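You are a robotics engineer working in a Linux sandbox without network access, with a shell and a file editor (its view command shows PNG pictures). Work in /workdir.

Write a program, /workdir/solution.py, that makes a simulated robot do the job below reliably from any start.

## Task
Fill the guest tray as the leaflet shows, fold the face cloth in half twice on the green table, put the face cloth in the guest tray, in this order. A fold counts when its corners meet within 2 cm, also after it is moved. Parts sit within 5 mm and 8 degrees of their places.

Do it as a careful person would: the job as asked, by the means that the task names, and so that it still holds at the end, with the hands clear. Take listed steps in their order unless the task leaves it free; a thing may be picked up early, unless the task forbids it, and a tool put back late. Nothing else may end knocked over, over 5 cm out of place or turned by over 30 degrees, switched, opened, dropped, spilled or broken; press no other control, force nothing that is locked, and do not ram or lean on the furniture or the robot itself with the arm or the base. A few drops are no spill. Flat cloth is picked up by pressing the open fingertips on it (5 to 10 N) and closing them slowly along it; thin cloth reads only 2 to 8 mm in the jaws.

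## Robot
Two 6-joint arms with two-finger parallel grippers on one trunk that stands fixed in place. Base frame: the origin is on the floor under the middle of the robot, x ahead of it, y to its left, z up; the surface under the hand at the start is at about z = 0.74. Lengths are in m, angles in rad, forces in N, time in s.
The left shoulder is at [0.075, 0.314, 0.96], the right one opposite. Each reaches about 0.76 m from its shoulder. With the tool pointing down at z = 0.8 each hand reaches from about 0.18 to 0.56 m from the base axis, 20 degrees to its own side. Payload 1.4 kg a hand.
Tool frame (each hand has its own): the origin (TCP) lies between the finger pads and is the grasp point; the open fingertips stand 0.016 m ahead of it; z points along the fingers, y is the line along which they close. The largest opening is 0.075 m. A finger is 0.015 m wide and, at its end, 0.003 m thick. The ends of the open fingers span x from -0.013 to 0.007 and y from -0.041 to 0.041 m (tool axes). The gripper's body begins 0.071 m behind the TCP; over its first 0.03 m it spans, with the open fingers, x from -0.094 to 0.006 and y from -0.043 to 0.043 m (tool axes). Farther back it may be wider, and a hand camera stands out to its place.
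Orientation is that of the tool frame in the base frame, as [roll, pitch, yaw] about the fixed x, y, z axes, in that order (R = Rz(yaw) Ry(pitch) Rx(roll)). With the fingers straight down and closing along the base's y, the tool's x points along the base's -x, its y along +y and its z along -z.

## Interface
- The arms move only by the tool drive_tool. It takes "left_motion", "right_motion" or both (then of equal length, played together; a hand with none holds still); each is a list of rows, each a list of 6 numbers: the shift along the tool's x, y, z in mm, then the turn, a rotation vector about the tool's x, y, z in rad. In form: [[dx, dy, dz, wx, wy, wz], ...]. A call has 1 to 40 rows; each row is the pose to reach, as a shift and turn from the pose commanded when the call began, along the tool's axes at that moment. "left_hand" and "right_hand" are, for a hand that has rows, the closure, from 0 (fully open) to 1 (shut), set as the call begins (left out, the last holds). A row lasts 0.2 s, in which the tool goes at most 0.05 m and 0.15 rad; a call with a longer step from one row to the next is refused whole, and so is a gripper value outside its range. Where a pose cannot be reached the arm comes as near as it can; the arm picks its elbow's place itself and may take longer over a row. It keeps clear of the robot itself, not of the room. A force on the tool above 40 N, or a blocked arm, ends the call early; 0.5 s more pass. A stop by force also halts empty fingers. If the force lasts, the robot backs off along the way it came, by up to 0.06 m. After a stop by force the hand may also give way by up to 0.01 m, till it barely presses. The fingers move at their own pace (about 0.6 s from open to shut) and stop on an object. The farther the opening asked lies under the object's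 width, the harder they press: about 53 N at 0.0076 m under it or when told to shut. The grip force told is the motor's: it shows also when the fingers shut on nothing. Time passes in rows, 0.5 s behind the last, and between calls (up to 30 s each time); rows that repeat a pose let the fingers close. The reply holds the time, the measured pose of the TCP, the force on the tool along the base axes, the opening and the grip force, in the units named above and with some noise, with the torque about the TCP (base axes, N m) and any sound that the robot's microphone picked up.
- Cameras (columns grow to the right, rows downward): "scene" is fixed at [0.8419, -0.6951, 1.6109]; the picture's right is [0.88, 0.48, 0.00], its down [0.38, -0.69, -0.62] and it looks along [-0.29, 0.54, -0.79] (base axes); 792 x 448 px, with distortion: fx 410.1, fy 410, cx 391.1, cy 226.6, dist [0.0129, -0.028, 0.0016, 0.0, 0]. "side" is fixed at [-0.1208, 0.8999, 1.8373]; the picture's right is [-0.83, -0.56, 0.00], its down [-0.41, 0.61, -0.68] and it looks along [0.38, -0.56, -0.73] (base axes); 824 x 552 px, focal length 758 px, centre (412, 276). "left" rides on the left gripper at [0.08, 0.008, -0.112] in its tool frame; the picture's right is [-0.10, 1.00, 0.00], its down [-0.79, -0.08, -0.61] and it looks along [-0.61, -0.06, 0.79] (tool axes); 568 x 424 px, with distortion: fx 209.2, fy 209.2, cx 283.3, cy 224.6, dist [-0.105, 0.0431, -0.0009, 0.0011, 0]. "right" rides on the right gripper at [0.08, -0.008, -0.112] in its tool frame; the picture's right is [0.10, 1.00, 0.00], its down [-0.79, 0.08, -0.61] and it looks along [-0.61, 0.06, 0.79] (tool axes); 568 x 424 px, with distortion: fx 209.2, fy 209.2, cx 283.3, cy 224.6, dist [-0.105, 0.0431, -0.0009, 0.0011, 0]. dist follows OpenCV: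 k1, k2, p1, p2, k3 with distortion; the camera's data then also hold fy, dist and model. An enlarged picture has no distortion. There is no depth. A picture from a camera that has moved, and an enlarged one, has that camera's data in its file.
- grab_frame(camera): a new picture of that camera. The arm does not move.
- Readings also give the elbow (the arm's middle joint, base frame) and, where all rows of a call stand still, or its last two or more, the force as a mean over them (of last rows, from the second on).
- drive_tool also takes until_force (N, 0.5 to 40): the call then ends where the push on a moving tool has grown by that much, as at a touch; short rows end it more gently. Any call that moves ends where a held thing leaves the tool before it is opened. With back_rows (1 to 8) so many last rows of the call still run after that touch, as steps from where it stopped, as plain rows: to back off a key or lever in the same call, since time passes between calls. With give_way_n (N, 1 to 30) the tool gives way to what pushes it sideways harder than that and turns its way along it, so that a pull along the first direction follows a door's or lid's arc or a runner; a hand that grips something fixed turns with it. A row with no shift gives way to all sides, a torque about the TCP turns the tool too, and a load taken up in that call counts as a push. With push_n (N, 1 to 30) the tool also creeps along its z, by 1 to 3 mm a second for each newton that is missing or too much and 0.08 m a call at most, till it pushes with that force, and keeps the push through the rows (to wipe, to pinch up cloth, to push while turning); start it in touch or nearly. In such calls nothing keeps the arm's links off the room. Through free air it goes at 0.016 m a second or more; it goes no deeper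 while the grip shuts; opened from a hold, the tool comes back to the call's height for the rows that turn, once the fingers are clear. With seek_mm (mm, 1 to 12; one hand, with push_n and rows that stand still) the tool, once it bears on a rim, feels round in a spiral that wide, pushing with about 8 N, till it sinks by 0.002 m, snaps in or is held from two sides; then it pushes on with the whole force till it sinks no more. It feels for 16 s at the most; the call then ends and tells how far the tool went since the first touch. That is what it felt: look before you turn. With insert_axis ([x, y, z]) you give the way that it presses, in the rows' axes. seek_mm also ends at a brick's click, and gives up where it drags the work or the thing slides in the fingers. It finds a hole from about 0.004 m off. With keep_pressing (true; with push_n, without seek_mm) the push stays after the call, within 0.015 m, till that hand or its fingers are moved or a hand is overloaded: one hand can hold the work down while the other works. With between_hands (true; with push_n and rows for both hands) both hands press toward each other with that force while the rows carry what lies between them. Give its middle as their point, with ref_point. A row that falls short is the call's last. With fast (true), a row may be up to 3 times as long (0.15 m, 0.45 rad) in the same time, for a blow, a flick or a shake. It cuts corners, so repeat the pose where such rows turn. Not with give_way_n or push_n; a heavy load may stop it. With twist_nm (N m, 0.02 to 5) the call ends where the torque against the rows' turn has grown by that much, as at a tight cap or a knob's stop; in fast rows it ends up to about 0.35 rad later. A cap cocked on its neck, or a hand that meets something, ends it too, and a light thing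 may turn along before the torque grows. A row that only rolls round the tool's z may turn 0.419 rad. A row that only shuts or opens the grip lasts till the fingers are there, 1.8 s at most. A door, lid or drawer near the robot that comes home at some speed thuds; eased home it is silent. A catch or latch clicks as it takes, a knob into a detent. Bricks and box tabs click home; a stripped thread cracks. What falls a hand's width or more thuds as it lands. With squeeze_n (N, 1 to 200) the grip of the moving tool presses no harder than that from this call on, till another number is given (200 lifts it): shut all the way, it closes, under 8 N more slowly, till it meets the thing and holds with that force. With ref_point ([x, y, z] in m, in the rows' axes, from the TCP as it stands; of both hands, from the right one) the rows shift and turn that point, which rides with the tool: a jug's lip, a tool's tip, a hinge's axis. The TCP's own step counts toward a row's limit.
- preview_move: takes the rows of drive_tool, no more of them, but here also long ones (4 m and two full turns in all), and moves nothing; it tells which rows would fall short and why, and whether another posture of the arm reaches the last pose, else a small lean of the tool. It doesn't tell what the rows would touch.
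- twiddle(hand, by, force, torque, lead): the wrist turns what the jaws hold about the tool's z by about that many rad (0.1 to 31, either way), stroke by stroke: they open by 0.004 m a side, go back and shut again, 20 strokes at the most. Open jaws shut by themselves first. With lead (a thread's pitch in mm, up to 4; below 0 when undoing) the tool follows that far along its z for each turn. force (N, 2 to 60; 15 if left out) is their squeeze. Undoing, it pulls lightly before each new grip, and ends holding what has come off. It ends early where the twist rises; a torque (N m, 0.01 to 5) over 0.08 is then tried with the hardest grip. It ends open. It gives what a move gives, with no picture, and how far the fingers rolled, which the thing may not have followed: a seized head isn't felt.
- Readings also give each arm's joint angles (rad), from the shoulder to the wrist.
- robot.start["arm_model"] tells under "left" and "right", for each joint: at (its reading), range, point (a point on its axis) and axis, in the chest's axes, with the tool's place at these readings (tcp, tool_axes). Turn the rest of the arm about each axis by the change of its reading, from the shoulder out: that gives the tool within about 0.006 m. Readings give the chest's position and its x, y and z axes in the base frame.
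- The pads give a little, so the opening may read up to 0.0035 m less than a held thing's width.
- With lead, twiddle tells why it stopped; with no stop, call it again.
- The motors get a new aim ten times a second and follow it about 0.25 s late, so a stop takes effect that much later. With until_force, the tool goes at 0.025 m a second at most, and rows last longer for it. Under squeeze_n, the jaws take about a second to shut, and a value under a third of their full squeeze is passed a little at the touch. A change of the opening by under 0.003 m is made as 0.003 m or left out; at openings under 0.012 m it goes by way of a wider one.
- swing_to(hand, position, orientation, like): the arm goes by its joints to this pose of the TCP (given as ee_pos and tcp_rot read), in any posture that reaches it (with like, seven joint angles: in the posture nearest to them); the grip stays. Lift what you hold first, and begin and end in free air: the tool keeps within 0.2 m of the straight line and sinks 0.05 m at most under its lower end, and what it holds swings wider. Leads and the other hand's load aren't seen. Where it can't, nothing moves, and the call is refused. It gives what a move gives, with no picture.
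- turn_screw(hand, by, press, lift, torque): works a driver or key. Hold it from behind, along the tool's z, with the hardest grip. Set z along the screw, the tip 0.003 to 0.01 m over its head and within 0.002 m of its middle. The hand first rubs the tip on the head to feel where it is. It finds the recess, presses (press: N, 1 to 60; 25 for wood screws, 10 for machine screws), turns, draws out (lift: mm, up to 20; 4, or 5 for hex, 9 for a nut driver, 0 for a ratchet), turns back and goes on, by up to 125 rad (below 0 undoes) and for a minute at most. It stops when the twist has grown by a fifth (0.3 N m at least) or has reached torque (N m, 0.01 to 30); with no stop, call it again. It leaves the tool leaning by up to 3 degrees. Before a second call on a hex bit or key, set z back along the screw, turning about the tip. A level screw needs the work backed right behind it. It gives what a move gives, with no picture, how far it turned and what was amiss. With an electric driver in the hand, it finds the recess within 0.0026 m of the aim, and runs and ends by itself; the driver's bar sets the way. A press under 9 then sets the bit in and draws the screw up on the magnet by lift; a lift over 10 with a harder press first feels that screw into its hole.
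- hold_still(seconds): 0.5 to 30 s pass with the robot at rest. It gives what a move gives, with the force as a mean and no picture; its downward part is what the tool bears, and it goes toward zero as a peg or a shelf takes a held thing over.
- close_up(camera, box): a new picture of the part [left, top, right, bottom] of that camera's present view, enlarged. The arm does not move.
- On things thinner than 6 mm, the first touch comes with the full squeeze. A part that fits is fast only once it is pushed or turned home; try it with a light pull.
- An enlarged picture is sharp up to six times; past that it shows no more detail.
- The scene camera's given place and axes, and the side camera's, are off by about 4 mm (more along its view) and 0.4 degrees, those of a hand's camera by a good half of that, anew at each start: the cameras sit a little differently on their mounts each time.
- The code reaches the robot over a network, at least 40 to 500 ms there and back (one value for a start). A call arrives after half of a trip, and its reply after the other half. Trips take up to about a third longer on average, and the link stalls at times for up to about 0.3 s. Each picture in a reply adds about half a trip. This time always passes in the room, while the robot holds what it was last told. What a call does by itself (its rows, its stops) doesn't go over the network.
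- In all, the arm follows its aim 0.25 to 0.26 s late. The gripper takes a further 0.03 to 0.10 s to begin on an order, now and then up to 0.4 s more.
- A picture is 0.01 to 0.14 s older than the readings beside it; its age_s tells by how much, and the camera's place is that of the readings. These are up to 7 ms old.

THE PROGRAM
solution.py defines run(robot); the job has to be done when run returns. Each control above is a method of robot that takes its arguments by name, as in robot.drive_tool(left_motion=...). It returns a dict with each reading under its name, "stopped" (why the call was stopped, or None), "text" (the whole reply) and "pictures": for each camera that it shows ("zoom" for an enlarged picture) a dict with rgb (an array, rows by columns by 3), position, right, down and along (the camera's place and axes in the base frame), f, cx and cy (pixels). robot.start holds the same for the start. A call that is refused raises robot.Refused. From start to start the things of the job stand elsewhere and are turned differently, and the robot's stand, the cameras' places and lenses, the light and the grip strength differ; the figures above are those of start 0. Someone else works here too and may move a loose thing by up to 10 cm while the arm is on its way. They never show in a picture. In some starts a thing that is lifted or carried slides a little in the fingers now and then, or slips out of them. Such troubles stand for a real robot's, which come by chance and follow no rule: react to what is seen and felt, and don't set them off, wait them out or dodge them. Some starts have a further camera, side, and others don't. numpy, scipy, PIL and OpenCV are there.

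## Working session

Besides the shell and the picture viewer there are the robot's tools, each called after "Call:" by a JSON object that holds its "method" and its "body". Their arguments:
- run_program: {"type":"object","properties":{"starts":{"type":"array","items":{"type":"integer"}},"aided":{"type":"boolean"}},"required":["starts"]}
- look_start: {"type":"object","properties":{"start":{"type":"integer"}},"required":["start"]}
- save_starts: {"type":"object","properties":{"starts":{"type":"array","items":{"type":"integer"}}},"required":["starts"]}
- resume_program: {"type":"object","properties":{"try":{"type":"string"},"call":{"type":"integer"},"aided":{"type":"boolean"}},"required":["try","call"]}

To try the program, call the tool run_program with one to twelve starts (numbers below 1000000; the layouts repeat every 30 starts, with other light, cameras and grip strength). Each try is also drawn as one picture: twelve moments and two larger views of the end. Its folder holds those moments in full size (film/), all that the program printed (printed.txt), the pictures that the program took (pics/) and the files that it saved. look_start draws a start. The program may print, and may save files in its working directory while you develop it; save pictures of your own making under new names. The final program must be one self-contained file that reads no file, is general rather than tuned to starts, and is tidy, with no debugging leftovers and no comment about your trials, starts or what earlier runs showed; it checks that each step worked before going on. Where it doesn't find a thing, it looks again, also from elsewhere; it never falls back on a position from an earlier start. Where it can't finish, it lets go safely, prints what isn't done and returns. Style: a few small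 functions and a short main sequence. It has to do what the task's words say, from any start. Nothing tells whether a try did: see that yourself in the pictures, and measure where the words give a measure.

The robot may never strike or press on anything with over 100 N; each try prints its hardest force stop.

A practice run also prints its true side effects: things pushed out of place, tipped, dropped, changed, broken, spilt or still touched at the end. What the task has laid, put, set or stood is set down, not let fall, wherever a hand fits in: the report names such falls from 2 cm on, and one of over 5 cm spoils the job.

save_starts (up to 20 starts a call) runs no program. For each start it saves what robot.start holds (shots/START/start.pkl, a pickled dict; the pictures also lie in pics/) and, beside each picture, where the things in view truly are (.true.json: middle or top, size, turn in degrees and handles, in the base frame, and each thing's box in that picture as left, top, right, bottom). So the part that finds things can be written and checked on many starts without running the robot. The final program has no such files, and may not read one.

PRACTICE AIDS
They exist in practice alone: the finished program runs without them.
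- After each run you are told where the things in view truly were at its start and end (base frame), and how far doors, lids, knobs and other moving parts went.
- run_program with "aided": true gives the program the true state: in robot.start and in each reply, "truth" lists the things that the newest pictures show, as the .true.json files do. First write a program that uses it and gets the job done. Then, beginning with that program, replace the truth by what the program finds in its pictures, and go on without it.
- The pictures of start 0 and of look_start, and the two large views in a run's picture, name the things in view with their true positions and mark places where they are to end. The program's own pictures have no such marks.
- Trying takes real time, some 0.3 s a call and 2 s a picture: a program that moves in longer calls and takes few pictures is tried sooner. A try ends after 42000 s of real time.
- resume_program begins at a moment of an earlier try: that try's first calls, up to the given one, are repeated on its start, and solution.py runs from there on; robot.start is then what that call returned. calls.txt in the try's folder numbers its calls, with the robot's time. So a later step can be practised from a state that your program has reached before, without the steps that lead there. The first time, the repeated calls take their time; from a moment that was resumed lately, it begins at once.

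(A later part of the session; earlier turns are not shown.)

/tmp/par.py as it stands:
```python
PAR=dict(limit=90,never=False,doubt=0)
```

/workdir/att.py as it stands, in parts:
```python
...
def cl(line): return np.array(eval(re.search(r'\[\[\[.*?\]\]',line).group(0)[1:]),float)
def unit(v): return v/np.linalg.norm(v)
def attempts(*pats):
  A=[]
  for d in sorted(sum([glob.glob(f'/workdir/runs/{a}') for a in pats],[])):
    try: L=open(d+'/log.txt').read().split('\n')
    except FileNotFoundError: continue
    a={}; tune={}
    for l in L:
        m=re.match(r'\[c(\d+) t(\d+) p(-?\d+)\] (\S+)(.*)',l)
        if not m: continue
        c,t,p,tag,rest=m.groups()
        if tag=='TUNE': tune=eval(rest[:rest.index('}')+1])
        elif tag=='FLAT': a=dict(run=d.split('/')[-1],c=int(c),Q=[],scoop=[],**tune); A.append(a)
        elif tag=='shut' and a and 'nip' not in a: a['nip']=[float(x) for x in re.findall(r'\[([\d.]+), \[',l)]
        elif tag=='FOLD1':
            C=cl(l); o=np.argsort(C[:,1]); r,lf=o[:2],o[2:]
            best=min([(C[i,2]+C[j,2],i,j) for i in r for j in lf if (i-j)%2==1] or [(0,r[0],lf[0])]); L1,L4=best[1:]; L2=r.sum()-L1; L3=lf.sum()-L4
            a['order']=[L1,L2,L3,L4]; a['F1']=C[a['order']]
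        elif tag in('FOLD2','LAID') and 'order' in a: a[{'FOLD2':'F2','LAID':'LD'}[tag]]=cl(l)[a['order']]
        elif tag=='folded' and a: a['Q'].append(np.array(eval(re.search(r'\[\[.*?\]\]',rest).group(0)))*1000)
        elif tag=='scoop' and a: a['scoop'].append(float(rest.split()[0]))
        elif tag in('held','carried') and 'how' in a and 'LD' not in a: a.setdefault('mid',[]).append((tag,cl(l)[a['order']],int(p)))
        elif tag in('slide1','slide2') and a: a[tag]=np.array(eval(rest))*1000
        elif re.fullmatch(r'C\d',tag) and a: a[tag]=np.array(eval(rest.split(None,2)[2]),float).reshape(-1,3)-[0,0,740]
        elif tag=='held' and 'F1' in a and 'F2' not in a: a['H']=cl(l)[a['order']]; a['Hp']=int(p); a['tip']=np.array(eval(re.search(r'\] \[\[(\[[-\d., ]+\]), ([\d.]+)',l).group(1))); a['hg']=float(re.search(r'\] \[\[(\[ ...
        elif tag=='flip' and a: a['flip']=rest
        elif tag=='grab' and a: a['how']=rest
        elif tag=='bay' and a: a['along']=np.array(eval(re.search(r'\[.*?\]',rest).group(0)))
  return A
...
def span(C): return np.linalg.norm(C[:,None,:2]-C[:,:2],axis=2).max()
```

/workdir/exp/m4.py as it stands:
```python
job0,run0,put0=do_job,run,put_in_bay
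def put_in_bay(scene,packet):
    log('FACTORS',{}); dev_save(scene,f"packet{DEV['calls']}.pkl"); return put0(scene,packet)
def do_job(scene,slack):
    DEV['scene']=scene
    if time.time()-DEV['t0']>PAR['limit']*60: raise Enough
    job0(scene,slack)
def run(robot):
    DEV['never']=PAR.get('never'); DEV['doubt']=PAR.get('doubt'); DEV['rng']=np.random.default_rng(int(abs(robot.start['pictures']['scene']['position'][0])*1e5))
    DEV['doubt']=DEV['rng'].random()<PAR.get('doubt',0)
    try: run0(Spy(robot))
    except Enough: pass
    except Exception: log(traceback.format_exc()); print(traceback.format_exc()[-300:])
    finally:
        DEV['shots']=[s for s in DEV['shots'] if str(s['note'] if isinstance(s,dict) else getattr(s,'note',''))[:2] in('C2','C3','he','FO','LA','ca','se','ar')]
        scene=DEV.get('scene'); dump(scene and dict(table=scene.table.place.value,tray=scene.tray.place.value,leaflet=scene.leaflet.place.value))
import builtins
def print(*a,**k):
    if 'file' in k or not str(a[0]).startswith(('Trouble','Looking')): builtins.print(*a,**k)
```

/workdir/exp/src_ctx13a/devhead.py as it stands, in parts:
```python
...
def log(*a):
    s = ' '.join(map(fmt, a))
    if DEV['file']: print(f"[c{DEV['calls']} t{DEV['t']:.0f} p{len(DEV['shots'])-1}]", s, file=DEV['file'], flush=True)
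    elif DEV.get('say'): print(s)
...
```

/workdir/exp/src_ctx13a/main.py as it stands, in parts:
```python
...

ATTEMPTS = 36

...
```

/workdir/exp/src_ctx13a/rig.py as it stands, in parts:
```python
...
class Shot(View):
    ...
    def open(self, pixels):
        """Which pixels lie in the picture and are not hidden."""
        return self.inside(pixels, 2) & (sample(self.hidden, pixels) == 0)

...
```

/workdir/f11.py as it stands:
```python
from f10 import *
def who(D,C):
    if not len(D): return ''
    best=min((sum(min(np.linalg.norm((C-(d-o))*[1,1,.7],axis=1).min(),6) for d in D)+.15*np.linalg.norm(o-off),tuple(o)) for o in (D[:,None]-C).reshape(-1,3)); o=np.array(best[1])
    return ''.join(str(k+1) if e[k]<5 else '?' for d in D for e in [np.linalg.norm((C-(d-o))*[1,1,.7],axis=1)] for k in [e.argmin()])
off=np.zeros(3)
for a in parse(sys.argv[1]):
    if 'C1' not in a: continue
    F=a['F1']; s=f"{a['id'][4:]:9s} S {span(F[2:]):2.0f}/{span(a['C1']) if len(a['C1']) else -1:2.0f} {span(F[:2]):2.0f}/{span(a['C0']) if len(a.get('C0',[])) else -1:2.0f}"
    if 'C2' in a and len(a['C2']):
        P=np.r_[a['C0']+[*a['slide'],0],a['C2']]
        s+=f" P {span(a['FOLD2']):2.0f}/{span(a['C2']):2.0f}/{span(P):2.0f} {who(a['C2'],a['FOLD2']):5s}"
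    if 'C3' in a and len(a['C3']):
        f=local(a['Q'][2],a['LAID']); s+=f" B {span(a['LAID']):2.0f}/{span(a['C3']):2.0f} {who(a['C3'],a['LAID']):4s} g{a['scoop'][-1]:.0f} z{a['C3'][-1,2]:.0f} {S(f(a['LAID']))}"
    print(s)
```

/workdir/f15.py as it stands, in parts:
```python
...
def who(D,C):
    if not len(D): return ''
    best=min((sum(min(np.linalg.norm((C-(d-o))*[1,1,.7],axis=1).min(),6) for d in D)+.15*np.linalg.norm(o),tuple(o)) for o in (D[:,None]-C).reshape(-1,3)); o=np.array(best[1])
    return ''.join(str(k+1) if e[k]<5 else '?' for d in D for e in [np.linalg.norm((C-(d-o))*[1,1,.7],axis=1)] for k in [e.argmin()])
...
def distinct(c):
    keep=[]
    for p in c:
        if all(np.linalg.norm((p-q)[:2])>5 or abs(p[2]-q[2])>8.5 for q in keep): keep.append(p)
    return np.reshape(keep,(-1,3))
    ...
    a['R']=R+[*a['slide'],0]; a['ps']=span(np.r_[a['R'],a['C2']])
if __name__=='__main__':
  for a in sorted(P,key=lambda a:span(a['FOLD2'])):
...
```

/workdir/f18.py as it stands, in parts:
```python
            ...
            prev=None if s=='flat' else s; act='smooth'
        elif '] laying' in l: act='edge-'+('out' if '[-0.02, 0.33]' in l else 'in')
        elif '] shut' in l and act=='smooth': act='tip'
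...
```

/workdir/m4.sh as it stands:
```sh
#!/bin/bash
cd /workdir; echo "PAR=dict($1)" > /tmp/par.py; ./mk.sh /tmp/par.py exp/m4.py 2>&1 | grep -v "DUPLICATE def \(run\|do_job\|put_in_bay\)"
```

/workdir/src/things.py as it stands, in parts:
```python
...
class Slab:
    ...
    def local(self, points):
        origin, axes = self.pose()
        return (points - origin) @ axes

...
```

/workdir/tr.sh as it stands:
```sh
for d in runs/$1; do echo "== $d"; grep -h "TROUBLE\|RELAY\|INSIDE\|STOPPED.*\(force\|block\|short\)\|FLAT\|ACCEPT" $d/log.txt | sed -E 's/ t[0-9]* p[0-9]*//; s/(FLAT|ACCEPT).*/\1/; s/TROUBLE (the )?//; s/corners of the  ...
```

```bash
cd /workdir && cat > f19.py <<'E'
from att import *
S=lambda x:str(np.round(x).astype(int).tolist()).replace(' ','')
for d in sorted(sum([glob.glob(f'/workdir/runs/{a}') for a in sys.argv[1].split()],[])):
    E=dict(left=[],right=[]); P=[]; n=r=0; Z=[]
    for l in open(d+'/log.txt'):
        if '] corner' in l: C=np.array(eval(l[l.index('[[['):])[0],float)
        elif '] lower' in l:
            side=l.split('lower')[1].split()[0]; p=np.array(eval(l[l.rindex('['):]))*1000; lo=C[np.argsort(C[:,2])[:2]]; E[side].append(p-lo[np.linalg.norm(lo[:,:2]-p,axis=1).argmin(),:2])
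        elif '] pressed' in l:
            v=eval(l.split('pressed')[1])
            if len(v)==2: P.append([v[0][0][2]+v[0][1][2],v[1][0][2]+v[1][1][2]])
        n+='] FLAT' in l; r+='] RELAY' in l
    if E['left']: print(d[-11:],n,r,S(np.median(E['left'],0)),S(np.median(E['right'],0)),'span err',S(np.median(E['left'],0)-np.median(E['right'],0)),'z',S(np.median(P,0)))
E
python3 f19.py '068_* 069_* 070_* 072_*'; grep -n "RELAY" -B3 runs/070_start75/log.txt | grep corner | cut -c1-170 | head -12
```

```text
068_start35 8 1 [-2,4] [-5,1] span err [3,3] z [3,3]
068_start37 11 3 [-4,7] [-6,4] span err [2,3] z [3,4]
068_start41 9 3 [4,4] [0,0] span err [4,4] z [4,5]
068_start44 10 5 [-1,4] [-5,0] span err [4,4] z [3,2]
068_start46 10 0 [-9,1] [-10,-3] span err [1,4] z [3,2]
068_start50 8 6 [-9,6] [-9,2] span err [0,4] z [1,2]
068_start52 6 1 [-1,4] [-3,2] span err [2,2] z [3,4]
068_start58 10 3 [0,1] [0,-3] span err [0,5] z [4,3]
069_start13 6 1 [-2,3] [-4,-2] span err [2,5] z [3,3]
/069_start3 5 0 [-2,8] [-2,5] span err [-1,3] z [3,3]
069_start36 1 0 [0,1] [-6,1] span err [6,0] z [3,5]
069_start41 3 3 [6,6] [0,-1] span err [6,7] z [4,4]
069_start44 2 0 [-2,3] [-7,-1] span err [5,5] z [2,2]
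069_start50 3 0 [-8,7] [-10,0] span err [2,7] z [1,2]
069_start52 4 0 [-1,4] [-2,0] span err [0,4] z [4,4]
/069_start9 1 0 [-2,4] [-5,0] span err [3,4] z [3,5]
070_start60 2 1 [0,2] [-3,-2] span err [3,4] z [2,3]
070_start62 1 2 [-3,7] [-7,-3] span err [4,10] z [4,3]
070_start63 2 0 [-5,6] [-10,4] span err [5,3] z [4,4]
070_start65 5 0 [-1,4] [-3,2] span err [2,2] z [3,3]
070_start66 8 1 [3,0] [-3,-2] span err [6,2] z [3,4]
070_start75 7 7 [-6,5] [-8,2] span err [2,3] z [3,3]
070_start85 10 4 [-7,4] [-9,2] span err [2,1] z [3,3]
070_start88 1 1 [-7,0] [-8,-4] span err [1,4] z [3,2]
072_start62 2 0 [-3,7] [-3,2] span err [0,5] z [4,5]
072_start66 6 1 [3,1] [-1,-3] span err [4,4] z [4,4]
072_start71 1 0 [-3,2] [-7,0] span err [4,2] z [3,5]
072_start74 1 0 [-2,2] [-3,-1] span err [1,3] z [4,1]
072_start77 4 0 [-7,1] [-8,-2] span err [1,2] z [3,2]
072_start80 1 0 [-1,5] [-9,-1] span err [8,6] z [3,3]
072_start82 2 0 [-1,0] [0,-1] span err [-1,2] z [3,4]
072_start85 7 4 [-7,3] [-7,1] span err [0,2] z [4,3]
166-[c368 t682 p95] corner [0.2919, 0.3496] [0.2909, 0.3336] 0.9406 [[[338, 76, 63], [353, 74, 3], [295, 326, 3], [339, 321, 58]], 0.5]
167-[c369 t682 p96] corner [0.2919, 0.0496] [0.3139, 0.0646] 0.6887 [[[338, 76, 63], [353, 74, 3], [295, 326, 3], [339, 321, 58]], 0.5]
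306-[c670 t1302 p164] corner [0.2919, 0.3496] [0.3009, 0.3446] 0.6642 [[[296, 60, 4], [337, 78, 54], [331, 310, 53], [326, 331, 3]], 0.51]
616-[c1366 t2729 p309] corner [0.2919, 0.3495] [0.3169, 0.3185] 0.639 [[[352, 58, 9], [340, 81, 50], [329, 305, 59], [369, 351, 4]], 0.53]
618-[c1369 t2739 p310] corner [0.2919, 0.3495] [0.3419, 0.3565] 0.6291 [[[337, 56, 9], [341, 80, 52], [331, 305, 58], [348, 349, 5]], 0.51]
691-[c1521 t3057 p343] corner [0.2919, 0.3496] [0.3359, 0.3306] 0.6728 [[[344, 71, 51], [340, 319, 56], [364, 329, 11], [304, 70, 3]], 0.47]
693-[c1524 t3066 p344] corner [0.2919, 0.3496] [0.3359, 0.3316] 0.6345 [[[344, 72, 50], [341, 319, 57], [359, 331, 12], [289, 76, 3]], 0.47]
695-[c1527 t3076 p345] corner [0.2919, 0.3496] [0.3419, 0.3556] 0.5359 [[[344, 70, 52], [339, 317, 57], [353, 331, 13], [280, 79, 3]], 0.47]
```

```bash
cd /workdir && cat > f20.py <<'E'
from att import *
S=lambda x:str(np.round(x).astype(int).tolist()).replace(' ','')
R=[]
for d in sorted(sum([glob.glob(f'/workdir/runs/{a}') for a in sys.argv[1].split()],[])):
    a=None; act=''
    for l in open(d+'/log.txt'):
        if '] open' in l: op=l; how=act; act='smooth'
        elif '] laying' in l: act='out' if '[-0.02, 0.33]' in l else 'in'
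        elif '] FLAT' in l:
            sd,short=[np.array(eval(x))*1000 for x in re.findall(r'\[.*?\]',op.split('open')[1])]
            a=dict(id=d[-2:],share=float(op.split('open')[1].split()[0]),near=sd[3],depth=min(sd[0],sd[2]),sn=max(short[[0,3]]),sf=max(short[1:3]),sc=[],relay=0,how=how); R.append(a)
        elif not a or 'res' in a: continue
        elif '] corner' in l: a['sc'].append(float(re.search(r'\] ([-.\d]+) \[\[\[',l)[1]))
        elif 'RELAY' in l: a['relay']+=1
        elif 'TROUBLE' in l: a['res']=99
        elif '] FOLD1' in l: C=cl(l); o=np.argsort(C[:,1]); a['res']=max(span(C[o[:2]]),span(C[o[2:]]))
R=[a for a in R if 'res' in a and len(a['sc'])>1]
for a in R: a['score']=min(a['sc'][:2])
for k in('share','near','depth','sn','sf','score','relay'):
    B=sorted(R,key=lambda a:a[k]); print(k,' '.join('%.3g-%.3g:%.2f/%.2f'%(b[0][k],b[-1][k],np.mean([a['res']<19 for a in b]),np.mean([a['relay']>0 for a in b])) for b in np.array_split(B,8)))
for h in('in','out','smooth'): b=[a for a in R if a['how']==h]; print(h,len(b),np.mean([a['res']<19 for a in b]),np.mean([a['res']==99 for a in b]))
E
python3 f20.py '068_* 069_* 070_* 072_*'
```

```text
share 0.912-0.928:0.60/0.20 0.928-0.934:0.65/0.10 0.934-0.938:0.65/0.20 0.939-0.943:0.75/0.10 0.943-0.946:0.75/0.20 0.946-0.948:0.42/0.21 0.948-0.951:0.58/0.11 0.951-0.967:0.58/0.21
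near 279-285:0.50/0.20 286-287:0.75/0.15 287-289:0.60/0.15 289-292:0.60/0.15 292-295:0.65/0.10 295-296:0.58/0.26 296-297:0.63/0.05 297-299:0.68/0.26
depth 275-286:0.60/0.20 287-288:0.60/0.10 288-290:0.75/0.15 290-290:0.65/0.05 290-291:0.50/0.20 291-292:0.63/0.16 292-293:0.68/0.21 293-295:0.58/0.26
sn 1.6-4.3:0.75/0.00 4.5-5.4:0.60/0.10 5.4-5.9:0.70/0.20 6-6.8:0.65/0.15 6.8-7.4:0.55/0.30 7.4-8.1:0.47/0.21 8.1-9.3:0.63/0.21 9.4-10.8:0.63/0.16
sf 2.5-4.6:0.65/0.10 4.7-5.1:0.75/0.15 5.1-5.8:0.65/0.15 5.8-6.3:0.70/0.15 6.3-6.8:0.50/0.20 6.9-7.6:0.63/0.11 7.7-8.7:0.68/0.16 8.7-11:0.42/0.32
score 0.685-0.889:0.55/0.30 0.894-0.924:0.70/0.10 0.924-0.938:0.40/0.10 0.938-0.947:0.70/0.10 0.948-0.957:0.60/0.15 0.959-0.973:0.84/0.05 0.974-0.982:0.53/0.16 0.983-0.994:0.68/0.37
relay 0-0:0.80/0.00 0-0:0.70/0.00 0-0:0.50/0.00 0-0:0.70/0.00 0-0:0.80/0.00 0-0:0.63/0.00 0-1:0.58/0.37 1-3:0.26/1.00
in 75 0.6133333333333333 0.08
out 66 0.6818181818181818 0.16666666666666666
smooth 16 0.4375 0.3125
```

```bash
cd /workdir && sed -i 's/^ATTEMPTS = 36/ATTEMPTS = 48/' src/main.py && ./m4.sh "limit=90,never=False,doubt=0"
```

```text
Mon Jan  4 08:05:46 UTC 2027
```

Call:
{"method": "run_program", "body": {"starts": [66,96,75,105,110,115,95,93], "aided": true}}

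```text
start 66: the program ran to its end; ended at 2139 s after 920 calls; force stops 0; side effects: none; picture: runs/073_start66/film.png
truly, at the start (base frame, m): guest tray middle [0.49, -0.192, 0.753], turned 168.0 degrees; round soap dish middle [0.748, 0.284, 0.751], turned 126.0 degrees; round honey soap middle [0.634, 0.195, 0.754], turned -131.0 degrees; hand salve pot middle [0.694, 0.431, 0.761], turned -4.0 degrees; votive candle middle [0.386, 0.182, 0.765], turned -64.0 degrees; lip balm tube middle [0.422, 0.314, 0.773], turned -93.0 degrees; face cloth middle [0.539, 0.109, 0.761], its own corners [[0.557, 0.1, 0.743], [0.585, 0.01, 0.751], [0.576, 0.011, 0.771], [0.579, 0.244, 0.743]], 26% lying open; green table top [0.66, 0.05, 0.74], turned -90.0 degrees; guest tray top [0.501, -0.142, 0.746], turned 168.0 degrees
truly, at the end (base frame, m): guest tray middle [0.49, -0.192, 0.753], turned 168.0 degrees; round soap dish middle [0.529, -0.303, 0.757], turned -43.0 degrees; round honey soap middle [0.53, -0.303, 0.766], turned 7.0 degrees; hand salve pot middle [0.444, -0.308, 0.767], turned -94.0 degrees; votive candle middle [0.401, -0.257, 0.771], turned -124.0 degrees; lip balm tube middle [0.469, -0.258, 0.779], turned 128.0 degrees; face cloth middle [0.512, -0.141, 0.759], its own corners [[0.447, -0.078, 0.77], [0.448, -0.069, 0.749], [0.44, -0.074, 0.753], [0.437, -0.074, 0.761]], 26% lying open; green table top [0.66, 0.05, 0.74], turned -90.0 degrees; guest tray top [0.501, -0.142, 0.746], turned 168.0 degrees
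Done: the tray is filled and the folded cloth lies in it.

start 96: the program ran to its end; ended at 1118 s after 554 calls; force stops 0; side effects: none; picture: runs/073_start96/film.png
truly, at the start (base frame, m): guest tray middle [0.49, -0.192, 0.753], turned 168.0 degrees; round soap dish middle [0.748, 0.284, 0.751], turned 126.0 degrees; round honey soap middle [0.634, 0.195, 0.754], turned -131.0 degrees; hand salve pot middle [0.694, 0.431, 0.761], turned -4.0 degrees; votive candle middle [0.386, 0.182, 0.765], turned -64.0 degrees; lip balm tube middle [0.422, 0.314, 0.773], turned -93.0 degrees; face cloth middle [0.539, 0.109, 0.761], its own corners [[0.557, 0.1, 0.743], [0.585, 0.01, 0.751], [0.576, 0.011, 0.771], [0.579, 0.244, 0.743]], 26% lying open; green table top [0.66, 0.05, 0.74], turned -90.0 degrees; guest tray top [0.501, -0.142, 0.746], turned 168.0 degrees
truly, at the end (base frame, m): guest tray middle [0.49, -0.192, 0.753], turned 168.0 degrees; round soap dish middle [0.528, -0.304, 0.757], turned -42.0 degrees; round honey soap middle [0.528, -0.306, 0.766], turned 9.0 degrees; hand salve pot middle [0.445, -0.308, 0.767], turned 46.0 degrees; votive candle middle [0.4, -0.257, 0.771], turned -84.0 degrees; lip balm tube middle [0.466, -0.258, 0.779], turned 107.0 degrees; face cloth middle [0.511, -0.139, 0.762], its own corners [[0.453, -0.077, 0.754], [0.448, -0.066, 0.752], [0.445, -0.072, 0.766], [0.448, -0.081, 0.749]], 25% lying open; green table top [0.66, 0.05, 0.74], turned -90.0 degrees; guest tray top [0.501, -0.142, 0.746], turned 168.0 degrees
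Done: the tray is filled and the folded cloth lies in it.

start 75: the program ran to its end; ended at 2697 s after 1384 calls; force stops 0; side effects: none; picture: runs/073_start75/film.png
truly, at the start (base frame, m): guest tray middle [0.518, -0.189, 0.753], turned 151.0 degrees; round soap dish middle [0.342, 0.327, 0.751], turned -60.0 degrees; round honey soap middle [0.486, 0.377, 0.754], turned -136.0 degrees; hand salve pot middle [0.595, 0.382, 0.761], turned -56.0 degrees; votive candle middle [0.362, 0.191, 0.765], turned 25.0 degrees; lip balm tube middle [0.547, 0.261, 0.773], turned -108.0 degrees; face cloth middle [0.471, 0.131, 0.762], its own corners [[0.49, 0.128, 0.743], [0.506, 0.029, 0.75], [0.504, 0.021, 0.757], [0.504, 0.271, 0.743]], 26% lying open; green table top [0.61, 0.05, 0.74], turned -90.0 degrees; guest tray top [0.543, -0.143, 0.746], turned 151.0 degrees
truly, at the end (base frame, m): guest tray middle [0.518, -0.189, 0.753], turned 151.0 degrees; round soap dish middle [0.523, -0.307, 0.757], turned 175.0 degrees; round honey soap middle [0.525, -0.308, 0.766], turned 111.0 degrees; hand salve pot middle [0.442, -0.289, 0.767], turned -114.0 degrees; votive candle middle [0.413, -0.225, 0.771], turned -95.0 degrees; lip balm tube middle [0.479, -0.244, 0.779], turned 171.0 degrees; face cloth middle [0.55, -0.136, 0.761], its own corners [[0.498, -0.065, 0.749], [0.511, -0.054, 0.768], [0.504, -0.052, 0.759], [0.511, -0.049, 0.754]], 25% lying open; green table top [0.61, 0.05, 0.74], turned -90.0 degrees; guest tray top [0.542, -0.143, 0.746], turned 151.0 degrees
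Done: the tray is filled and the folded cloth lies in it.

start 105: the program ran to its end; ended at 1172 s after 536 calls; force stops 0; side effects: none; picture: runs/073_start105/film.png
truly, at the start (base frame, m): guest tray middle [0.518, -0.189, 0.753], turned 151.0 degrees; round soap dish middle [0.342, 0.327, 0.751], turned -60.0 degrees; round honey soap middle [0.486, 0.377, 0.754], turned -136.0 degrees; hand salve pot middle [0.595, 0.382, 0.761], turned -56.0 degrees; votive candle middle [0.362, 0.191, 0.765], turned 25.0 degrees; lip balm tube middle [0.547, 0.261, 0.773], turned -108.0 degrees; face cloth middle [0.471, 0.131, 0.762], its own corners [[0.49, 0.128, 0.743], [0.506, 0.029, 0.75], [0.504, 0.021, 0.757], [0.504, 0.271, 0.743]], 26% lying open; green table top [0.61, 0.05, 0.74], turned -90.0 degrees; guest tray top [0.543, -0.143, 0.746], turned 151.0 degrees
truly, at the end (base frame, m): guest tray middle [0.518, -0.189, 0.753], turned 151.0 degrees; round soap dish middle [0.522, -0.305, 0.757], turned 177.0 degrees; round honey soap middle [0.523, -0.303, 0.766], turned 116.0 degrees; hand salve pot middle [0.443, -0.288, 0.767], turned -109.0 degrees; votive candle middle [0.414, -0.225, 0.771], turned -96.0 degrees; lip balm tube middle [0.48, -0.244, 0.779], turned 172.0 degrees; face cloth middle [0.556, -0.139, 0.758], its own corners [[0.513, -0.055, 0.749], [0.508, -0.052, 0.753], [0.501, -0.055, 0.758], [0.509, -0.057, 0.766]], 26% lying open; green table top [0.61, 0.05, 0.74], turned -90.0 degrees; guest tray top [0.543, -0.143, 0.746], turned 151.0 degrees
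Done: the tray is filled and the folded cloth lies in it.

start 110: the program ran to its end; ended at 2378 s after 956 calls; force stops 0; side effects: none; picture: runs/073_start110/film.png
truly, at the start (base frame, m): guest tray middle [0.511, -0.137, 0.753], turned -175.0 degrees; round soap dish middle [0.398, 0.449, 0.751], turned 30.0 degrees; round honey soap middle [0.385, 0.308, 0.754], turned -178.0 degrees; hand salve pot middle [0.756, 0.228, 0.761], turned -180.0 degrees; votive candle middle [0.43, 0.121, 0.765], turned -13.0 degrees; lip balm tube middle [0.493, 0.439, 0.773], turned -103.0 degrees; face cloth middle [0.539, 0.159, 0.761], its own corners [[0.557, 0.15, 0.743], [0.585, 0.061, 0.751], [0.576, 0.061, 0.771], [0.579, 0.294, 0.743]], 26% lying open; green table top [0.66, 0.1, 0.74], turned -90.0 degrees; guest tray top [0.507, -0.085, 0.746], turned -175.0 degrees
truly, at the end (base frame, m): guest tray middle [0.511, -0.137, 0.753], turned -175.0 degrees; round soap dish middle [0.581, -0.231, 0.757], turned -105.0 degrees; round honey soap middle [0.581, -0.23, 0.766], turned -128.0 degrees; hand salve pot middle [0.502, -0.263, 0.767], turned -114.0 degrees; votive candle middle [0.444, -0.226, 0.771], turned 156.0 degrees; lip balm tube middle [0.51, -0.206, 0.779], turned 113.0 degrees; face cloth middle [0.516, -0.081, 0.763], its own corners [[0.441, -0.035, 0.749], [0.437, -0.034, 0.779], [0.432, -0.041, 0.761], [0.44, -0.034, 0.755]], 24% lying open; green table top [0.66, 0.1, 0.74], turned -90.0 degrees; guest tray top [0.506, -0.085, 0.746], turned -175.0 degrees
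Done: the tray is filled and the folded cloth lies in it.

start 115: the program ran to its end; ended at 2467 s after 1201 calls; force stops 0; side effects: none; picture: runs/073_start115/film.png
truly, at the start (base frame, m): guest tray middle [0.475, -0.345, 0.753], turned 139.0 degrees; round soap dish middle [0.361, 0.287, 0.751], turned 49.0 degrees; round honey soap middle [0.368, 0.133, 0.754], turned -4.0 degrees; hand salve pot middle [0.667, 0.073, 0.761], turned -141.0 degrees; votive candle middle [0.544, 0.214, 0.765], turned -146.0 degrees; lip balm tube middle [0.427, 0.138, 0.773], turned -62.0 degrees; face cloth middle [0.489, -0.041, 0.761], its own corners [[0.507, -0.05, 0.743], [0.535, -0.14, 0.751], [0.526, -0.139, 0.771], [0.529, 0.094, 0.743]], 26% lying open; green table top [0.61, -0.1, 0.74], turned -90.0 degrees; guest tray top [0.509, -0.306, 0.746], turned 139.0 degrees
truly, at the end (base frame, m): guest tray middle [0.475, -0.345, 0.753], turned 139.0 degrees; round soap dish middle [0.456, -0.461, 0.757], turned -73.0 degrees; round honey soap middle [0.456, -0.462, 0.766], turned 77.0 degrees; hand salve pot middle [0.379, -0.427, 0.767], turned -171.0 degrees; votive candle middle [0.365, -0.359, 0.771], turned 85.0 degrees; lip balm tube middle [0.426, -0.391, 0.779], turned -134.0 degrees; face cloth middle [0.523, -0.307, 0.761], its own corners [[0.494, -0.224, 0.785], [0.493, -0.216, 0.761], [0.496, -0.22, 0.753], [0.518, -0.233, 0.749]], 25% lying open; green table top [0.61, -0.1, 0.74], turned -90.0 degrees; guest tray top [0.508, -0.305, 0.746], turned 139.0 degrees
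Done: the tray is filled and the folded cloth lies in it.

start 95: the program ran to its end; ended at 3687 s after 1803 calls; force stops 1, the hardest at 40 N; side effects: none; picture: runs/073_start95/film.png
truly, at the start (base frame, m): guest tray middle [0.514, -0.254, 0.753], turned 116.0 degrees; round soap dish middle [0.642, 0.275, 0.751], turned 13.0 degrees; round honey soap middle [0.39, 0.206, 0.754], turned 178.0 degrees; hand salve pot middle [0.595, 0.081, 0.761], turned 59.0 degrees; votive candle middle [0.495, 0.369, 0.765], turned -48.0 degrees; lip balm tube middle [0.553, 0.281, 0.773], turned -115.0 degrees; face cloth middle [0.489, 0.059, 0.761], its own corners [[0.507, 0.05, 0.743], [0.535, -0.04, 0.751], [0.526, -0.039, 0.771], [0.529, 0.194, 0.743]], 26% lying open; green table top [0.61, 0.0, 0.74], turned -90.0 degrees; guest tray top [0.561, -0.231, 0.746], turned 116.0 degrees
truly, at the end (base frame, m): guest tray middle [0.514, -0.254, 0.753], turned 116.0 degrees; round soap dish middle [0.452, -0.351, 0.757], turned -126.0 degrees; round honey soap middle [0.453, -0.352, 0.766], turned 76.0 degrees; hand salve pot middle [0.394, -0.289, 0.767], turned 6.0 degrees; votive candle middle [0.408, -0.222, 0.771], turned 146.0 degrees; lip balm tube middle [0.451, -0.277, 0.779], turned 161.0 degrees; face cloth middle [0.562, -0.227, 0.758], its own corners [[0.546, -0.321, 0.767], [0.544, -0.312, 0.772], [0.535, -0.319, 0.749], [0.542, -0.321, 0.75]], 27% lying open; green table top [0.61, 0.0, 0.74], turned -90.0 degrees; guest tray top [0.561, -0.231, 0.746], turned 116.0 degrees
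Done: the tray is filled and the folded cloth lies in it.

start 93: the program ran to its end; ended at 926 s after 454 calls; force stops 0; side effects: none; picture: runs/073_start93/film.png
truly, at the start (base frame, m): guest tray middle [0.475, -0.27, 0.753], turned 176.0 degrees; round soap dish middle [0.513, 0.249, 0.751], turned -104.0 degrees; round honey soap middle [0.409, 0.286, 0.754], turned -87.0 degrees; hand salve pot middle [0.323, 0.177, 0.761], turned -53.0 degrees; votive candle middle [0.33, 0.036, 0.765], turned 67.0 degrees; lip balm tube middle [0.404, 0.182, 0.773], turned -85.0 degrees; face cloth middle [0.453, 0.048, 0.758], its own corners [[0.495, 0.029, 0.743], [0.515, -0.065, 0.747], [0.402, 0.035, 0.743], [0.483, 0.17, 0.743]], 31% lying open; green table top [0.61, -0.05, 0.74], turned -90.0 degrees; guest tray top [0.478, -0.218, 0.746], turned 176.0 degrees
truly, at the end (base frame, m): guest tray middle [0.476, -0.27, 0.753], turned 177.0 degrees; round soap dish middle [0.531, -0.373, 0.757], turned 132.0 degrees; round honey soap middle [0.531, -0.373, 0.766], turned 119.0 degrees; hand salve pot middle [0.448, -0.392, 0.767], turned -42.0 degrees; votive candle middle [0.397, -0.347, 0.771], turned 6.0 degrees; lip balm tube middle [0.466, -0.337, 0.779], turned -168.0 degrees; face cloth middle [0.476, -0.219, 0.76], its own corners [[0.402, -0.156, 0.753], [0.406, -0.158, 0.749], [0.409, -0.156, 0.774], [0.394, -0.159, 0.758]], 26% lying open; green table top [0.61, -0.05, 0.74], turned -90.0 degrees; guest tray top [0.48, -0.218, 0.746], turned 177.0 degrees
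Done: the tray is filled and the folded cloth lies in it.
```

```bash
cd /workdir; bash tr.sh '073_*' | cut -c1-1200; python3 f11.py '073_*'; python3 f10.py '073_*'; grep "grab" runs/073_*/log.txt | sed -E 's/runs.//; s/_start/_/; s/.log.txt.*grab//' | uniq -c | tr -s ' ' | tr '\n' ';'
```

```text
== runs/073_start105
361 FLAT;497 BAY;509 ACCEPT;
== runs/073_start110
107 load has slipped;133 soap is not in the fingers;172 load has slipped;494 FLAT;601 NOMEET;793 FLAT;929 BAY;947 ACCEPT;
== runs/073_start115
318 FLAT;456 BAY;474 NOMEET;618 FLAT;724 NOMEET;769 FLAT;879 NOMEET;986 cloth is not in the fingers;1033 FLAT;1174 BAY;1192 ACCEPT;
== runs/073_start66
69 load has slipped;193 candle is not as it was;2x 230 load has slipped;391 FLAT;404 RELAY;506 NOMEET;643 FLAT;656 RELAY;677 fold is not neat;756 FLAT;893 BAY;911 ACCEPT;
== runs/073_start75
2x 99 load has slipped;350 FLAT;394 NOMEET;480 FLAT;588 NOMEET;724 FLAT;861 BAY;879 NOMEET;971 FLAT;1107 BAY;1119 NOMEET;1228 FLAT;1363 BAY;1375 ACCEPT;
== runs/073_start93
292 FLAT;427 BAY;445 ACCEPT;
== runs/073_start95
2x 72 load has slipped;378 FLAT;485 NOMEET;583 FLAT;595 load has slipped;776 FLAT;915 BAY;933 NOMEET;1021 FLAT;3x 1034 RELAY;1042 lower half of the cloth does not lie flat;1126 FLAT;1233 NOMEET;1359 FLAT;1480 STOPPED stopped in row 3 (right hand): the force on the tool passed its limit at 40 N;1482 move was cut short;1639 FLAT;1776 BAY;1794 ACCEPT;
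== runs/073_start96
389 FLAT;527 BAY;545 ACCEPT;
105 c361  S 13/14  7/ 0 P 16/14/14 432?  B 12/ 8 324  g15 z31 [[-148,-145,9],[-149,-151,13],[-144,-157,18],[-145,-148,26]]
110 c494  S 16/18  5/ 0 P 35/30/30 432  
110 c793  S 13/14  5/ 4 P 15/15/15 431   B 11/10 34   g15 z41 [[-141,-132,9],[-142,-133,15],[-138,-143,21],[-143,-136,39]]
115 c318  S 13/14  4/ 3 P 14/16/16 43?2  B 22/23 324  g15 z26 [[-139,-153,9],[-143,-159,13],[-138,-154,20],[-125,-146,27]]
115 c618  S 14/14  4/ 0 P 11/10/10 23432
115 c769  S 16/16 10/ 0 P 18/18/18 24?43
115 c1033 S 14/15  1/ 4 P 11/11/11 4342  B 30/ 8 34   g18 z46 [[-136,-115,9],[-135,-141,13],[-137,-145,21],[-131,-140,45]]
66 c391   S 11/10  4/ 3 P 40/38/38 2?   
66 c756   S 11/12  9/ 9 P 13/14/14 43134 B 12/13 134  g14 z32 [[-148,-145,9],[-143,-153,13],[-143,-156,21],[-139,-146,30]]
75 c350   S 40/42  8/-1
75 c480   S 18/18  4/ 0 P 26/26/26 344  
75 c724   S 13/16  6/ 5 P 16/16/16 34    B 13/ 0 3    g15 z26 [[-131,-140,10],[-136,-141,16],[-140,-148,24],[-141,-137,47]]
75 c971   S 14/13 11/11 P 16/ 8/15 432   B 12/ 0 3    g16 z19 [[-141,-138,9],[-135,-148,10],[-140,-151,13],[-136,-149,26]]
75 c1228  S 11/10  5/ 0 P 15/15/15 34    B 21/14 13   g16 z23 [[-127,-145,9],[-147,-137,14],[-141,-143,19],[-142,-136,28]]
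93 c292   S 12/11  5/ 0 P 18/18/18 4314  B 15/15 34   g15 z32 [[-135,-142,9],[-137,-146,13],[-134,-154,18],[-137,-139,34]]
95 c378   S 14/16  6/ 9 P 18/18/18 3244 
95 c776   S 15/16  6/ 6 P 17/16/16 3142  B 18/21 43214 g14 z47 [[-136,-150,9],[-141,-144,19],[-132,-151,28],[-140,-135,45]]
95 c1126  S 14/17  4/ 4 P 26/25/25 34241
95 c1359  S 17/16  3/ 3 P 10/12/12 344  
95 c1639  S 17/18  6/ 0 P 15/14/14 43243 B 11/10 4342 g13 z9 [[-149,-143,9],[-144,-148,10],[-141,-150,27],[-138,-141,32]]
96 c389   S 18/18  6/ 6 P  9/ 4/ 9 34    B 15/12 3?4  g14 z27 [[-127,-145,9],[-131,-140,14],[-142,-146,12],[-136,-149,26]]
073_105 c361 g15 16>12 d7 [[1,-1],[-2,-1],[5,-4]] [-6,-1]
073_110 c793 g15 15>11 d7 [[3,2],[-1,3],[4,-5]] [1,9]
073_115 c318 g15 14>22 d10 [[-5,-4],[-3,-9],[6,-3]] [-5,-1]
073_115 c1033 g18 11>30 d31 [[-2,28],[2,7],[6,-5]] [-2,1]
073_66 c756 g14 13>12 d7 [[-1,5],[-2,-1],[5,-3]] [2,-6]
073_75 c724 g15 16>13 d9 [[6,2],[-2,3],[3,-4]] [0,5]
073_75 c971 g16 16>12 d6 [[3,0],[3,1],[3,-6]] [2,4]
073_75 c1228 g16 15>21 d24 [[15,-7],[-5,6],[5,-7]] [-2,11]
073_93 c292 g15 18>15 d10 [[7,-6],[2,-4],[-1,2]] [2,5]
073_95 c776 g14 17>18 d12 [[9,-6],[0,-1],[-4,-1]] [5,5]
073_95 c1639 g13 15>11 d8 [[-1,-5],[6,-3],[0,-3]] [-1,5]
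073_96 c389 g14 9>15 d11 [[9,3],[1,5],[3,-6]] [9,-1]
 1 073_105 left -1 0.28; 1 073_110 left -1 0.28; 1 073_115 right -1 0.28; 1 073_115 right 1 -0.2; 1 073_66 left -1 0.28; 3 073_75 left -1 0.28; 1 073_93 right -1 0.05; 3 073_95 right -1 0.28; 1 073_96 left -1 0.28;
```

```bash
cd /workdir && cat > f21.py <<'E'
from f15 import *
B=[a for a in A if 'C3' in a and len(a['C3']) and len(a['Q'])>2 and span(a['FOLD2'])<22]
for a in B:
    f=local(a['Q'][2],a['LAID']); b,c=local(a['Q'][1],a['FOLD2'])(a['FOLD2']),f(a['LAID']); a['loc']=c; a['det']=f(a['C3']); d=(c-b)[:,:2]; a['d1']=d[0]-d[1:3].mean(0)
if __name__=='__main__':
  for a in sorted(B,key=lambda a:np.linalg.norm(a['d1'])):
    c=a['loc']; h=a['carried']; dn=a['down']
    print(f"{a['id'][1:]:12s} g{a['scoop'][-1]:.1f} d1{S(a['d1'])} hang{np.linalg.norm(h[0]-h[1]):.0f} down{np.linalg.norm(dn[0]-dn[1]):.0f} {span(c):2.0f}/{span(a['C3']):2.0f} {''.join(sorted(set(who(a['C3'],a['LAID'])))):5s} n{len(distinct(a['C3']))} out{S((c[1:,:2].min(0)-c[0,:2]))} z{a['C3'][:,2].min():.0f}")
E
python3 f21.py
```

```text
68_41 c311   g13.8 d1[0,0] hang15 down15 14/15 34    n2 out[2,-7] z23
69_44 c547   g14.1 d1[0,1] hang8 down9 13/13 34    n2 out[-1,-7] z18
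68_58 c447   g15.0 d1[0,1] hang14 down14 15/16 13?   n3 out[6,-14] z10
72_82 c642   g15.4 d1[1,-1] hang11 down13 12/12 1234  n4 out[5,-7] z10
69_52 c1365  g14.6 d1[1,-1] hang23 down22 13/14 134   n3 out[4,-6] z7
68_44 c258   g14.9 d1[1,0] hang8 down8 10/10 34    n2 out[3,-8] z22
70_62 c342   g15.4 d1[-1,-1] hang8 down7 12/13 134   n3 out[7,-7] z12
68_44 c731   g14.5 d1[-1,-1] hang26 down26 14/14 134   n3 out[4,-11] z12
68_37 c886   g14.3 d1[1,2] hang11 down10 13/13 234   n3 out[-2,-9] z14
69_3 c361    g14.3 d1[-1,2] hang12 down13 14/14 1234  n3 out[5,-6] z12
69_50 c869   g15.1 d1[2,0] hang18 down16 14/11 34    n2 out[-1,-6] z24
69_41 c707   g15.4 d1[2,0] hang6 down5 10/10 34    n2 out[1,-10] z21
72_71 c409   g14.2 d1[2,1] hang8 down12 11/12 234   n3 out[2,-5] z17
72_74 c256   g14.3 d1[2,1] hang8 down8 17/18 234   n3 out[-14,-9] z16
73_115 c318  g15.1 d1[-2,-1] hang14 down14 22/23 234   n3 out[-3,-6] z15
68_37 c640   g15.2 d1[0,-2] hang7 down8 16/11 34    n2 out[-7,-16] z18
68_37 c2093  g15.0 d1[-2,2] hang12 down14 15/14 134   n3 out[8,-11] z11
68_35 c855   g14.9 d1[2,1] hang18 down21 16/18 234   n3 out[-9,-10] z21
70_63 c678   g15.8 d1[-2,0] hang6 down8 11/10 12    n2 out[5,-6] z11
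70_65 c1164  g15.1 d1[2,-1] hang14 down13 16/15 134   n3 out[2,-15] z11
72_80 c427   g14.9 d1[0,-2] hang6 down6 13/11 124   n3 out[4,-8] z11
68_52 c966   g14.6 d1[0,-2] hang8 down8 16/17 1234  n4 out[6,-7] z7
73_75 c971   g15.5 d1[2,-2] hang8 down21 12/ 0 3     n1 out[1,-12] z19
68_37 c1454  g15.0 d1[-2,1] hang17 down16 15/13 34    n2 out[1,-10] z19
68_46 c1988  g13.9 d1[2,-1] hang7 down7 19/21 234   n3 out[-3,-7] z17
68_35 c1759  g13.7 d1[2,-1] hang15 down16 17/15 34    n2 out[-4,-4] z24
68_41 c2035  g15.7 d1[3,0] hang11 down10 11/11 234   n3 out[1,-7] z17
69_9 c425    g15.2 d1[1,-3] hang10 down11 13/14 34    n2 out[0,-10] z14
68_52 c2549  g14.6 d1[-3,2] hang12 down13 16/17 1234  n4 out[5,-10] z11
68_58 c2211  g14.1 d1[0,3] hang9 down9 17/19 134?  n3 out[4,-15] z9
69_13 c604   g15.2 d1[3,0] hang9 down9 15/16 34    n2 out[-1,-11] z21
72_62 c638   g14.0 d1[-3,0] hang10 down8 13/14 1234  n4 out[5,-11] z9
69_3 c1203   g13.7 d1[-2,-3] hang9 down9 16/16 1234  n3 out[4,-5] z14
68_41 c2501  g13.5 d1[3,-2] hang14 down17  7/ 9 34    n2 out[-3,-7] z27
68_52 c2249  g11.6 d1[-3,2] hang13 down10 20/17 34    n2 out[-1,-20] z16
73_105 c361  g15.2 d1[3,-2] hang7 down9 12/ 8 234   n3 out[-2,-12] z16
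69_50 c456   g15.1 d1[4,0] hang9 down8 13/ 2 23    n2 out[-4,-10] z16
69_52 c797   g14.9 d1[2,-4] hang13 down15  8/ 8 34?   n2 out[1,-4] z23
68_46 c1707  g14.6 d1[4,-1] hang12 down10 19/19 234   n3 out[0,-9] z17
68_50 c1073  g14.0 d1[4,-3] hang16 down16 17/18 1234  n4 out[1,-4] z11
73_110 c793  g15.0 d1[4,-1] hang8 down9 11/10 34    n2 out[-2,-10] z23
68_58 c988   g13.9 d1[4,-2] hang18 down19 10/11 134   n3 out[6,-9] z10
68_44 c2383  g14.7 d1[-5,0] hang6 down6 16/15 34    n2 out[-8,-9] z30
68_50 c265   g14.8 d1[-1,-5] hang12 down12 21/22 1234  n4 out[6,-8] z11
73_66 c756   g14.0 d1[2,5] hang11 down9 12/13 134   n3 out[5,-11] z9
68_41 c1257  g13.8 d1[-4,-4] hang12 down11 14/ 8 134   n3 out[7,-3] z12
68_52 c350   g14.3 d1[0,-5] hang10 down7 10/14 134   n3 out[5,-6] z14
70_66 c1746  g13.7 d1[0,6] hang16 down13 16/ 0 3     n1 out[2,-16] z19
69_13 c1987  g15.0 d1[4,4] hang8 down8 14/11 23    n2 out[-7,-14] z12
68_35 c1473  g14.6 d1[6,0] hang12 down16 11/ 9 34    n2 out[-4,-11] z24
73_95 c1639  g13.0 d1[-4,-4] hang16 down16 11/10 234   n3 out[5,-7] z9
73_93 c292   g15.4 d1[6,-3] hang9 down8 15/15 34    n2 out[-2,-12] z20
69_13 c1010  g14.6 d1[6,2] hang13 down11 16/13 34    n2 out[-8,-7] z24
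68_37 c1779  g14.9 d1[4,-6] hang18 down19 16/16 34    n2 out[0,0] z24
68_46 c850   g13.6 d1[7,2] hang14 down14 17/18 234   n3 out[-14,-7] z12
73_75 c724   g15.2 d1[8,-1] hang11 down13 13/ 0 3     n1 out[-10,-9] z26
70_60 c491   g14.2 d1[5,-7] hang20 down23 12/14 1234  n3 out[0,-4] z12
70_88 c435   g14.4 d1[4,8] hang21 down26 16/14 34    n2 out[-5,-16] z18
70_63 c361   g15.1 d1[8,-4] hang9 down12 11/ 0 2     n1 out[-5,-2] z14
68_44 c1342  g13.9 d1[-9,-1] hang21 down24 17/16 13    n2 out[15,-8] z10
73_96 c389   g14.4 d1[10,-1] hang13 down13 15/12 34?   n3 out[-15,-3] z13
73_95 c776   g13.8 d1[8,-6] hang7 down10 18/21 1234  n4 out[-6,0] z10
68_41 c653   g15.9 d1[-10,1] hang7 down6 19/20 1234? n5 out[7,-7] z12
69_36 c395   g14.9 d1[7,-8] hang13 down12 16/16 34    n2 out[-9,-6] z20
68_46 c1377  g11.2 d1[12,-5] hang8 down8 17/19 234   n3 out[-11,-10] z20
68_44 c2039  g13.2 d1[8,-10] hang19 down18  9/11 34    n2 out[-3,-2] z20
68_35 c533   g14.2 d1[5,-13] hang10 down8 14/11 134   n3 out[0,-3] z14
72_66 c754   g14.0 d1[-6,-13] hang17 down14 30/29 124?  n4 out[3,6] z6
72_66 c1648  g13.7 d1[-7,-13] hang11 down12 33/32 134   n3 out[7,3] z6
68_37 c2446  g14.7 d1[6,-15] hang23 down22 16/18 134   n3 out[-3,3] z12
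68_46 c260   g15.0 d1[6,-18] hang7 down10 11/11 1234  n4 out[-2,3] z8
68_35 c1233  g14.2 d1[8,-20] hang7 down7 19/19 1234? n4 out[-7,7] z10
73_75 c1228  g15.5 d1[19,-12] hang14 down26 21/14 13    n2 out[-19,2] z12
73_115 c1033 g17.8 d1[-1,23] hang6 down5 30/ 8 34    n2 out[-1,-30] z24
```

```bash
cd /workdir && python3 f15.py | grep "^073" | sed 's/^0//; s/\],\[/ /g; s/\[\[/| /; s/\]\]//'; cat cv.py; grep -n "C3" runs/073_start75/log.txt | cut -c1-200
```

```text
73_96 c389    9/ 9 34     [0,3,-2] | -7,-1,-4 -5,2,4 B 15/12 3?4  n3
73_95 c1359  10/12 344    [2,-2,9] | 3,-8,13 6,4,30 6,2,26
73_115 c1033  11/11 4342   [-1,-4,0] | -1,3,2 -4,-8,-4 -2,0,-2 -5,-5,-13 B 30/ 8 34   n2
73_115 c618  11/10 23432  [-1,3,-11] | 0,-2,-2 3,-1,14 4,6,11 2,-4,10 -3,-1,-4
73_66 c756   13/14 43134  [-8,0,-15] | -3,6,6 -2,-6,5 -9,-1,-15 -3,-8,2 -2,3,6 B 12/13 134  n3
73_115 c318  14/16 43?2   [9,3,-5] | 12,9,18 7,-5,9 11,6,9 -1,0,-2 B 22/23 324  n3
73_110 c793  15/15 431    [1,3,-11] | -4,3,18 4,-9,4 -4,3,-9 B 11/10 34   n2
73_75 c1228  15/15 34     [2,6,-14] | 2,-4,1 -3,10,8 B 21/14 13   n2
73_95 c1639  15/14 43243  [1,6,-9] | 9,4,18 8,-7,12 -4,-1,0 9,2,12 7,-7,6 B 11/10 4342 n3
73_75 c724   16/16 34     [5,-2,8] | 1,-10,9 -4,5,29 B 13/ 0 3    n1
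73_75 c971   16/15 432    [-5,9,-1] | -1,1,12 -3,-6,4 -1,-2,5 B 12/ 0 3    n1
73_105 c361  16/14 432?   [3,6,-15] | -3,5,7 3,-8,1 -2,1,-8 2,0,7 B 12/ 8 324  n3
73_95 c776   17/16 3142   [-2,-1,3] | 7,-9,7 -1,-1,-1 4,7,23 1,-1,7 B 18/21 43214 n4
73_93 c292   18/18 4314   [3,2,-16] | 2,2,13 4,-12,-4 -4,4,-14 0,1,8 B 15/15 34   n2
73_95 c378   18/18 3244   [6,-6,2] | 14,-12,8 4,-5,2 6,2,23 7,4,26
73_115 c769  18/18 24?43  [10,6,-8] | -3,1,0 10,13,18 8,-1,8 11,12,13 10,-2,16
# cv.py RUN note index : rectified views of one corner set with truth (green), detections (red) and ray hits (yellow)
exec(open('/workdir/dev.py').read())
import re,ast
def sets(run):
    S,X=load('/workdir/runs/'+run); out=[]; last=None
    for l in open(f'/workdir/runs/{run}/log.txt'):
        m=re.match(r'\[c(\d+) t\d+ p(-?\d+)\] (\S+) (.*)',l)
        if not m: continue
        if m[3]=='seen': last=np.array(ast.literal_eval(m[4])[0])/1000+[0,0,.74]
        if re.fullmatch(r'C\d',m[3]):
            n=int(m[4].split()[0]); p=int(m[2]); out.append(dict(run=run,note=m[3],c=int(m[1]),shots=S[p-n+1:p+1],T=last,D=np.array(ast.literal_eval(m[4].split(None,2)[2]))/1000))
    return out
H=dict(C0=.008,C1=.008,C2=.014,C3=.02,C4=.02)
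def geo(s):
    c,inw=s['shots'][0].hands[:2]; return at_level(c+.012*inw,.74+H[s['note']]),unit(np.array([inw-leftwards(inw),inw+leftwards(inw)]))
def tiles(s,hits=True):
    target,sides=geo(s); ims=[]
    for u in s['shots']:
        ready(u); g=target+at_level(np.stack(np.meshgrid(*[np.arange(-.045,.045,GRAIN)[:300]]*2),-1)@sides,0.)
        im=np.clip(np.sqrt(sample(u.smooth,u.project(g))/255)*290-15,0,255).astype(np.uint8).copy()
        def px(P): return ((u.on_level(u.project(P),target[2])[...,:2]-target[:2])@sides.T+.045)/GRAIN
        for P in s['T']: cv2.circle(im,tuple(px(P).round().astype(int)),2,(0,255,0),-1)
        for P in s['D']: cv2.circle(im,tuple(px(P).round().astype(int)),7,(255,0,0),1)
        if hits:
            r,sc=corner_rays(u,target,sides)
            for a,b in zip(r,sc): v=tuple(px(u.position+a*.2).round().astype(int)); cv2.circle(im,v,1,(255,255,0),-1); cv2.putText(im,str(int(b*10)),(v[0]+3,v[1]-3),0,.35,(255,255,0))
        ims.append(im)
    return ims+[ims[0]*0]*(6-len(ims))
if __name__=='__main__':
    A=[s for s in sets(sys.argv[1]) if str(s['c']) in sys.argv[2:]]; sheet(sum([tiles(s) for s in A],[]))
424:[c879 t1726 p217] C3 6 right [[497.5, -53.1, 766.3]]
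530:[c1119 t2188 p283] C3 4 right [[496.9, -51.8, 759.1]]
639:[c1375 t2671 p352] C3 4 right [[492.8, -62.1, 752.1], [498.0, -49.3, 763.2]]
```

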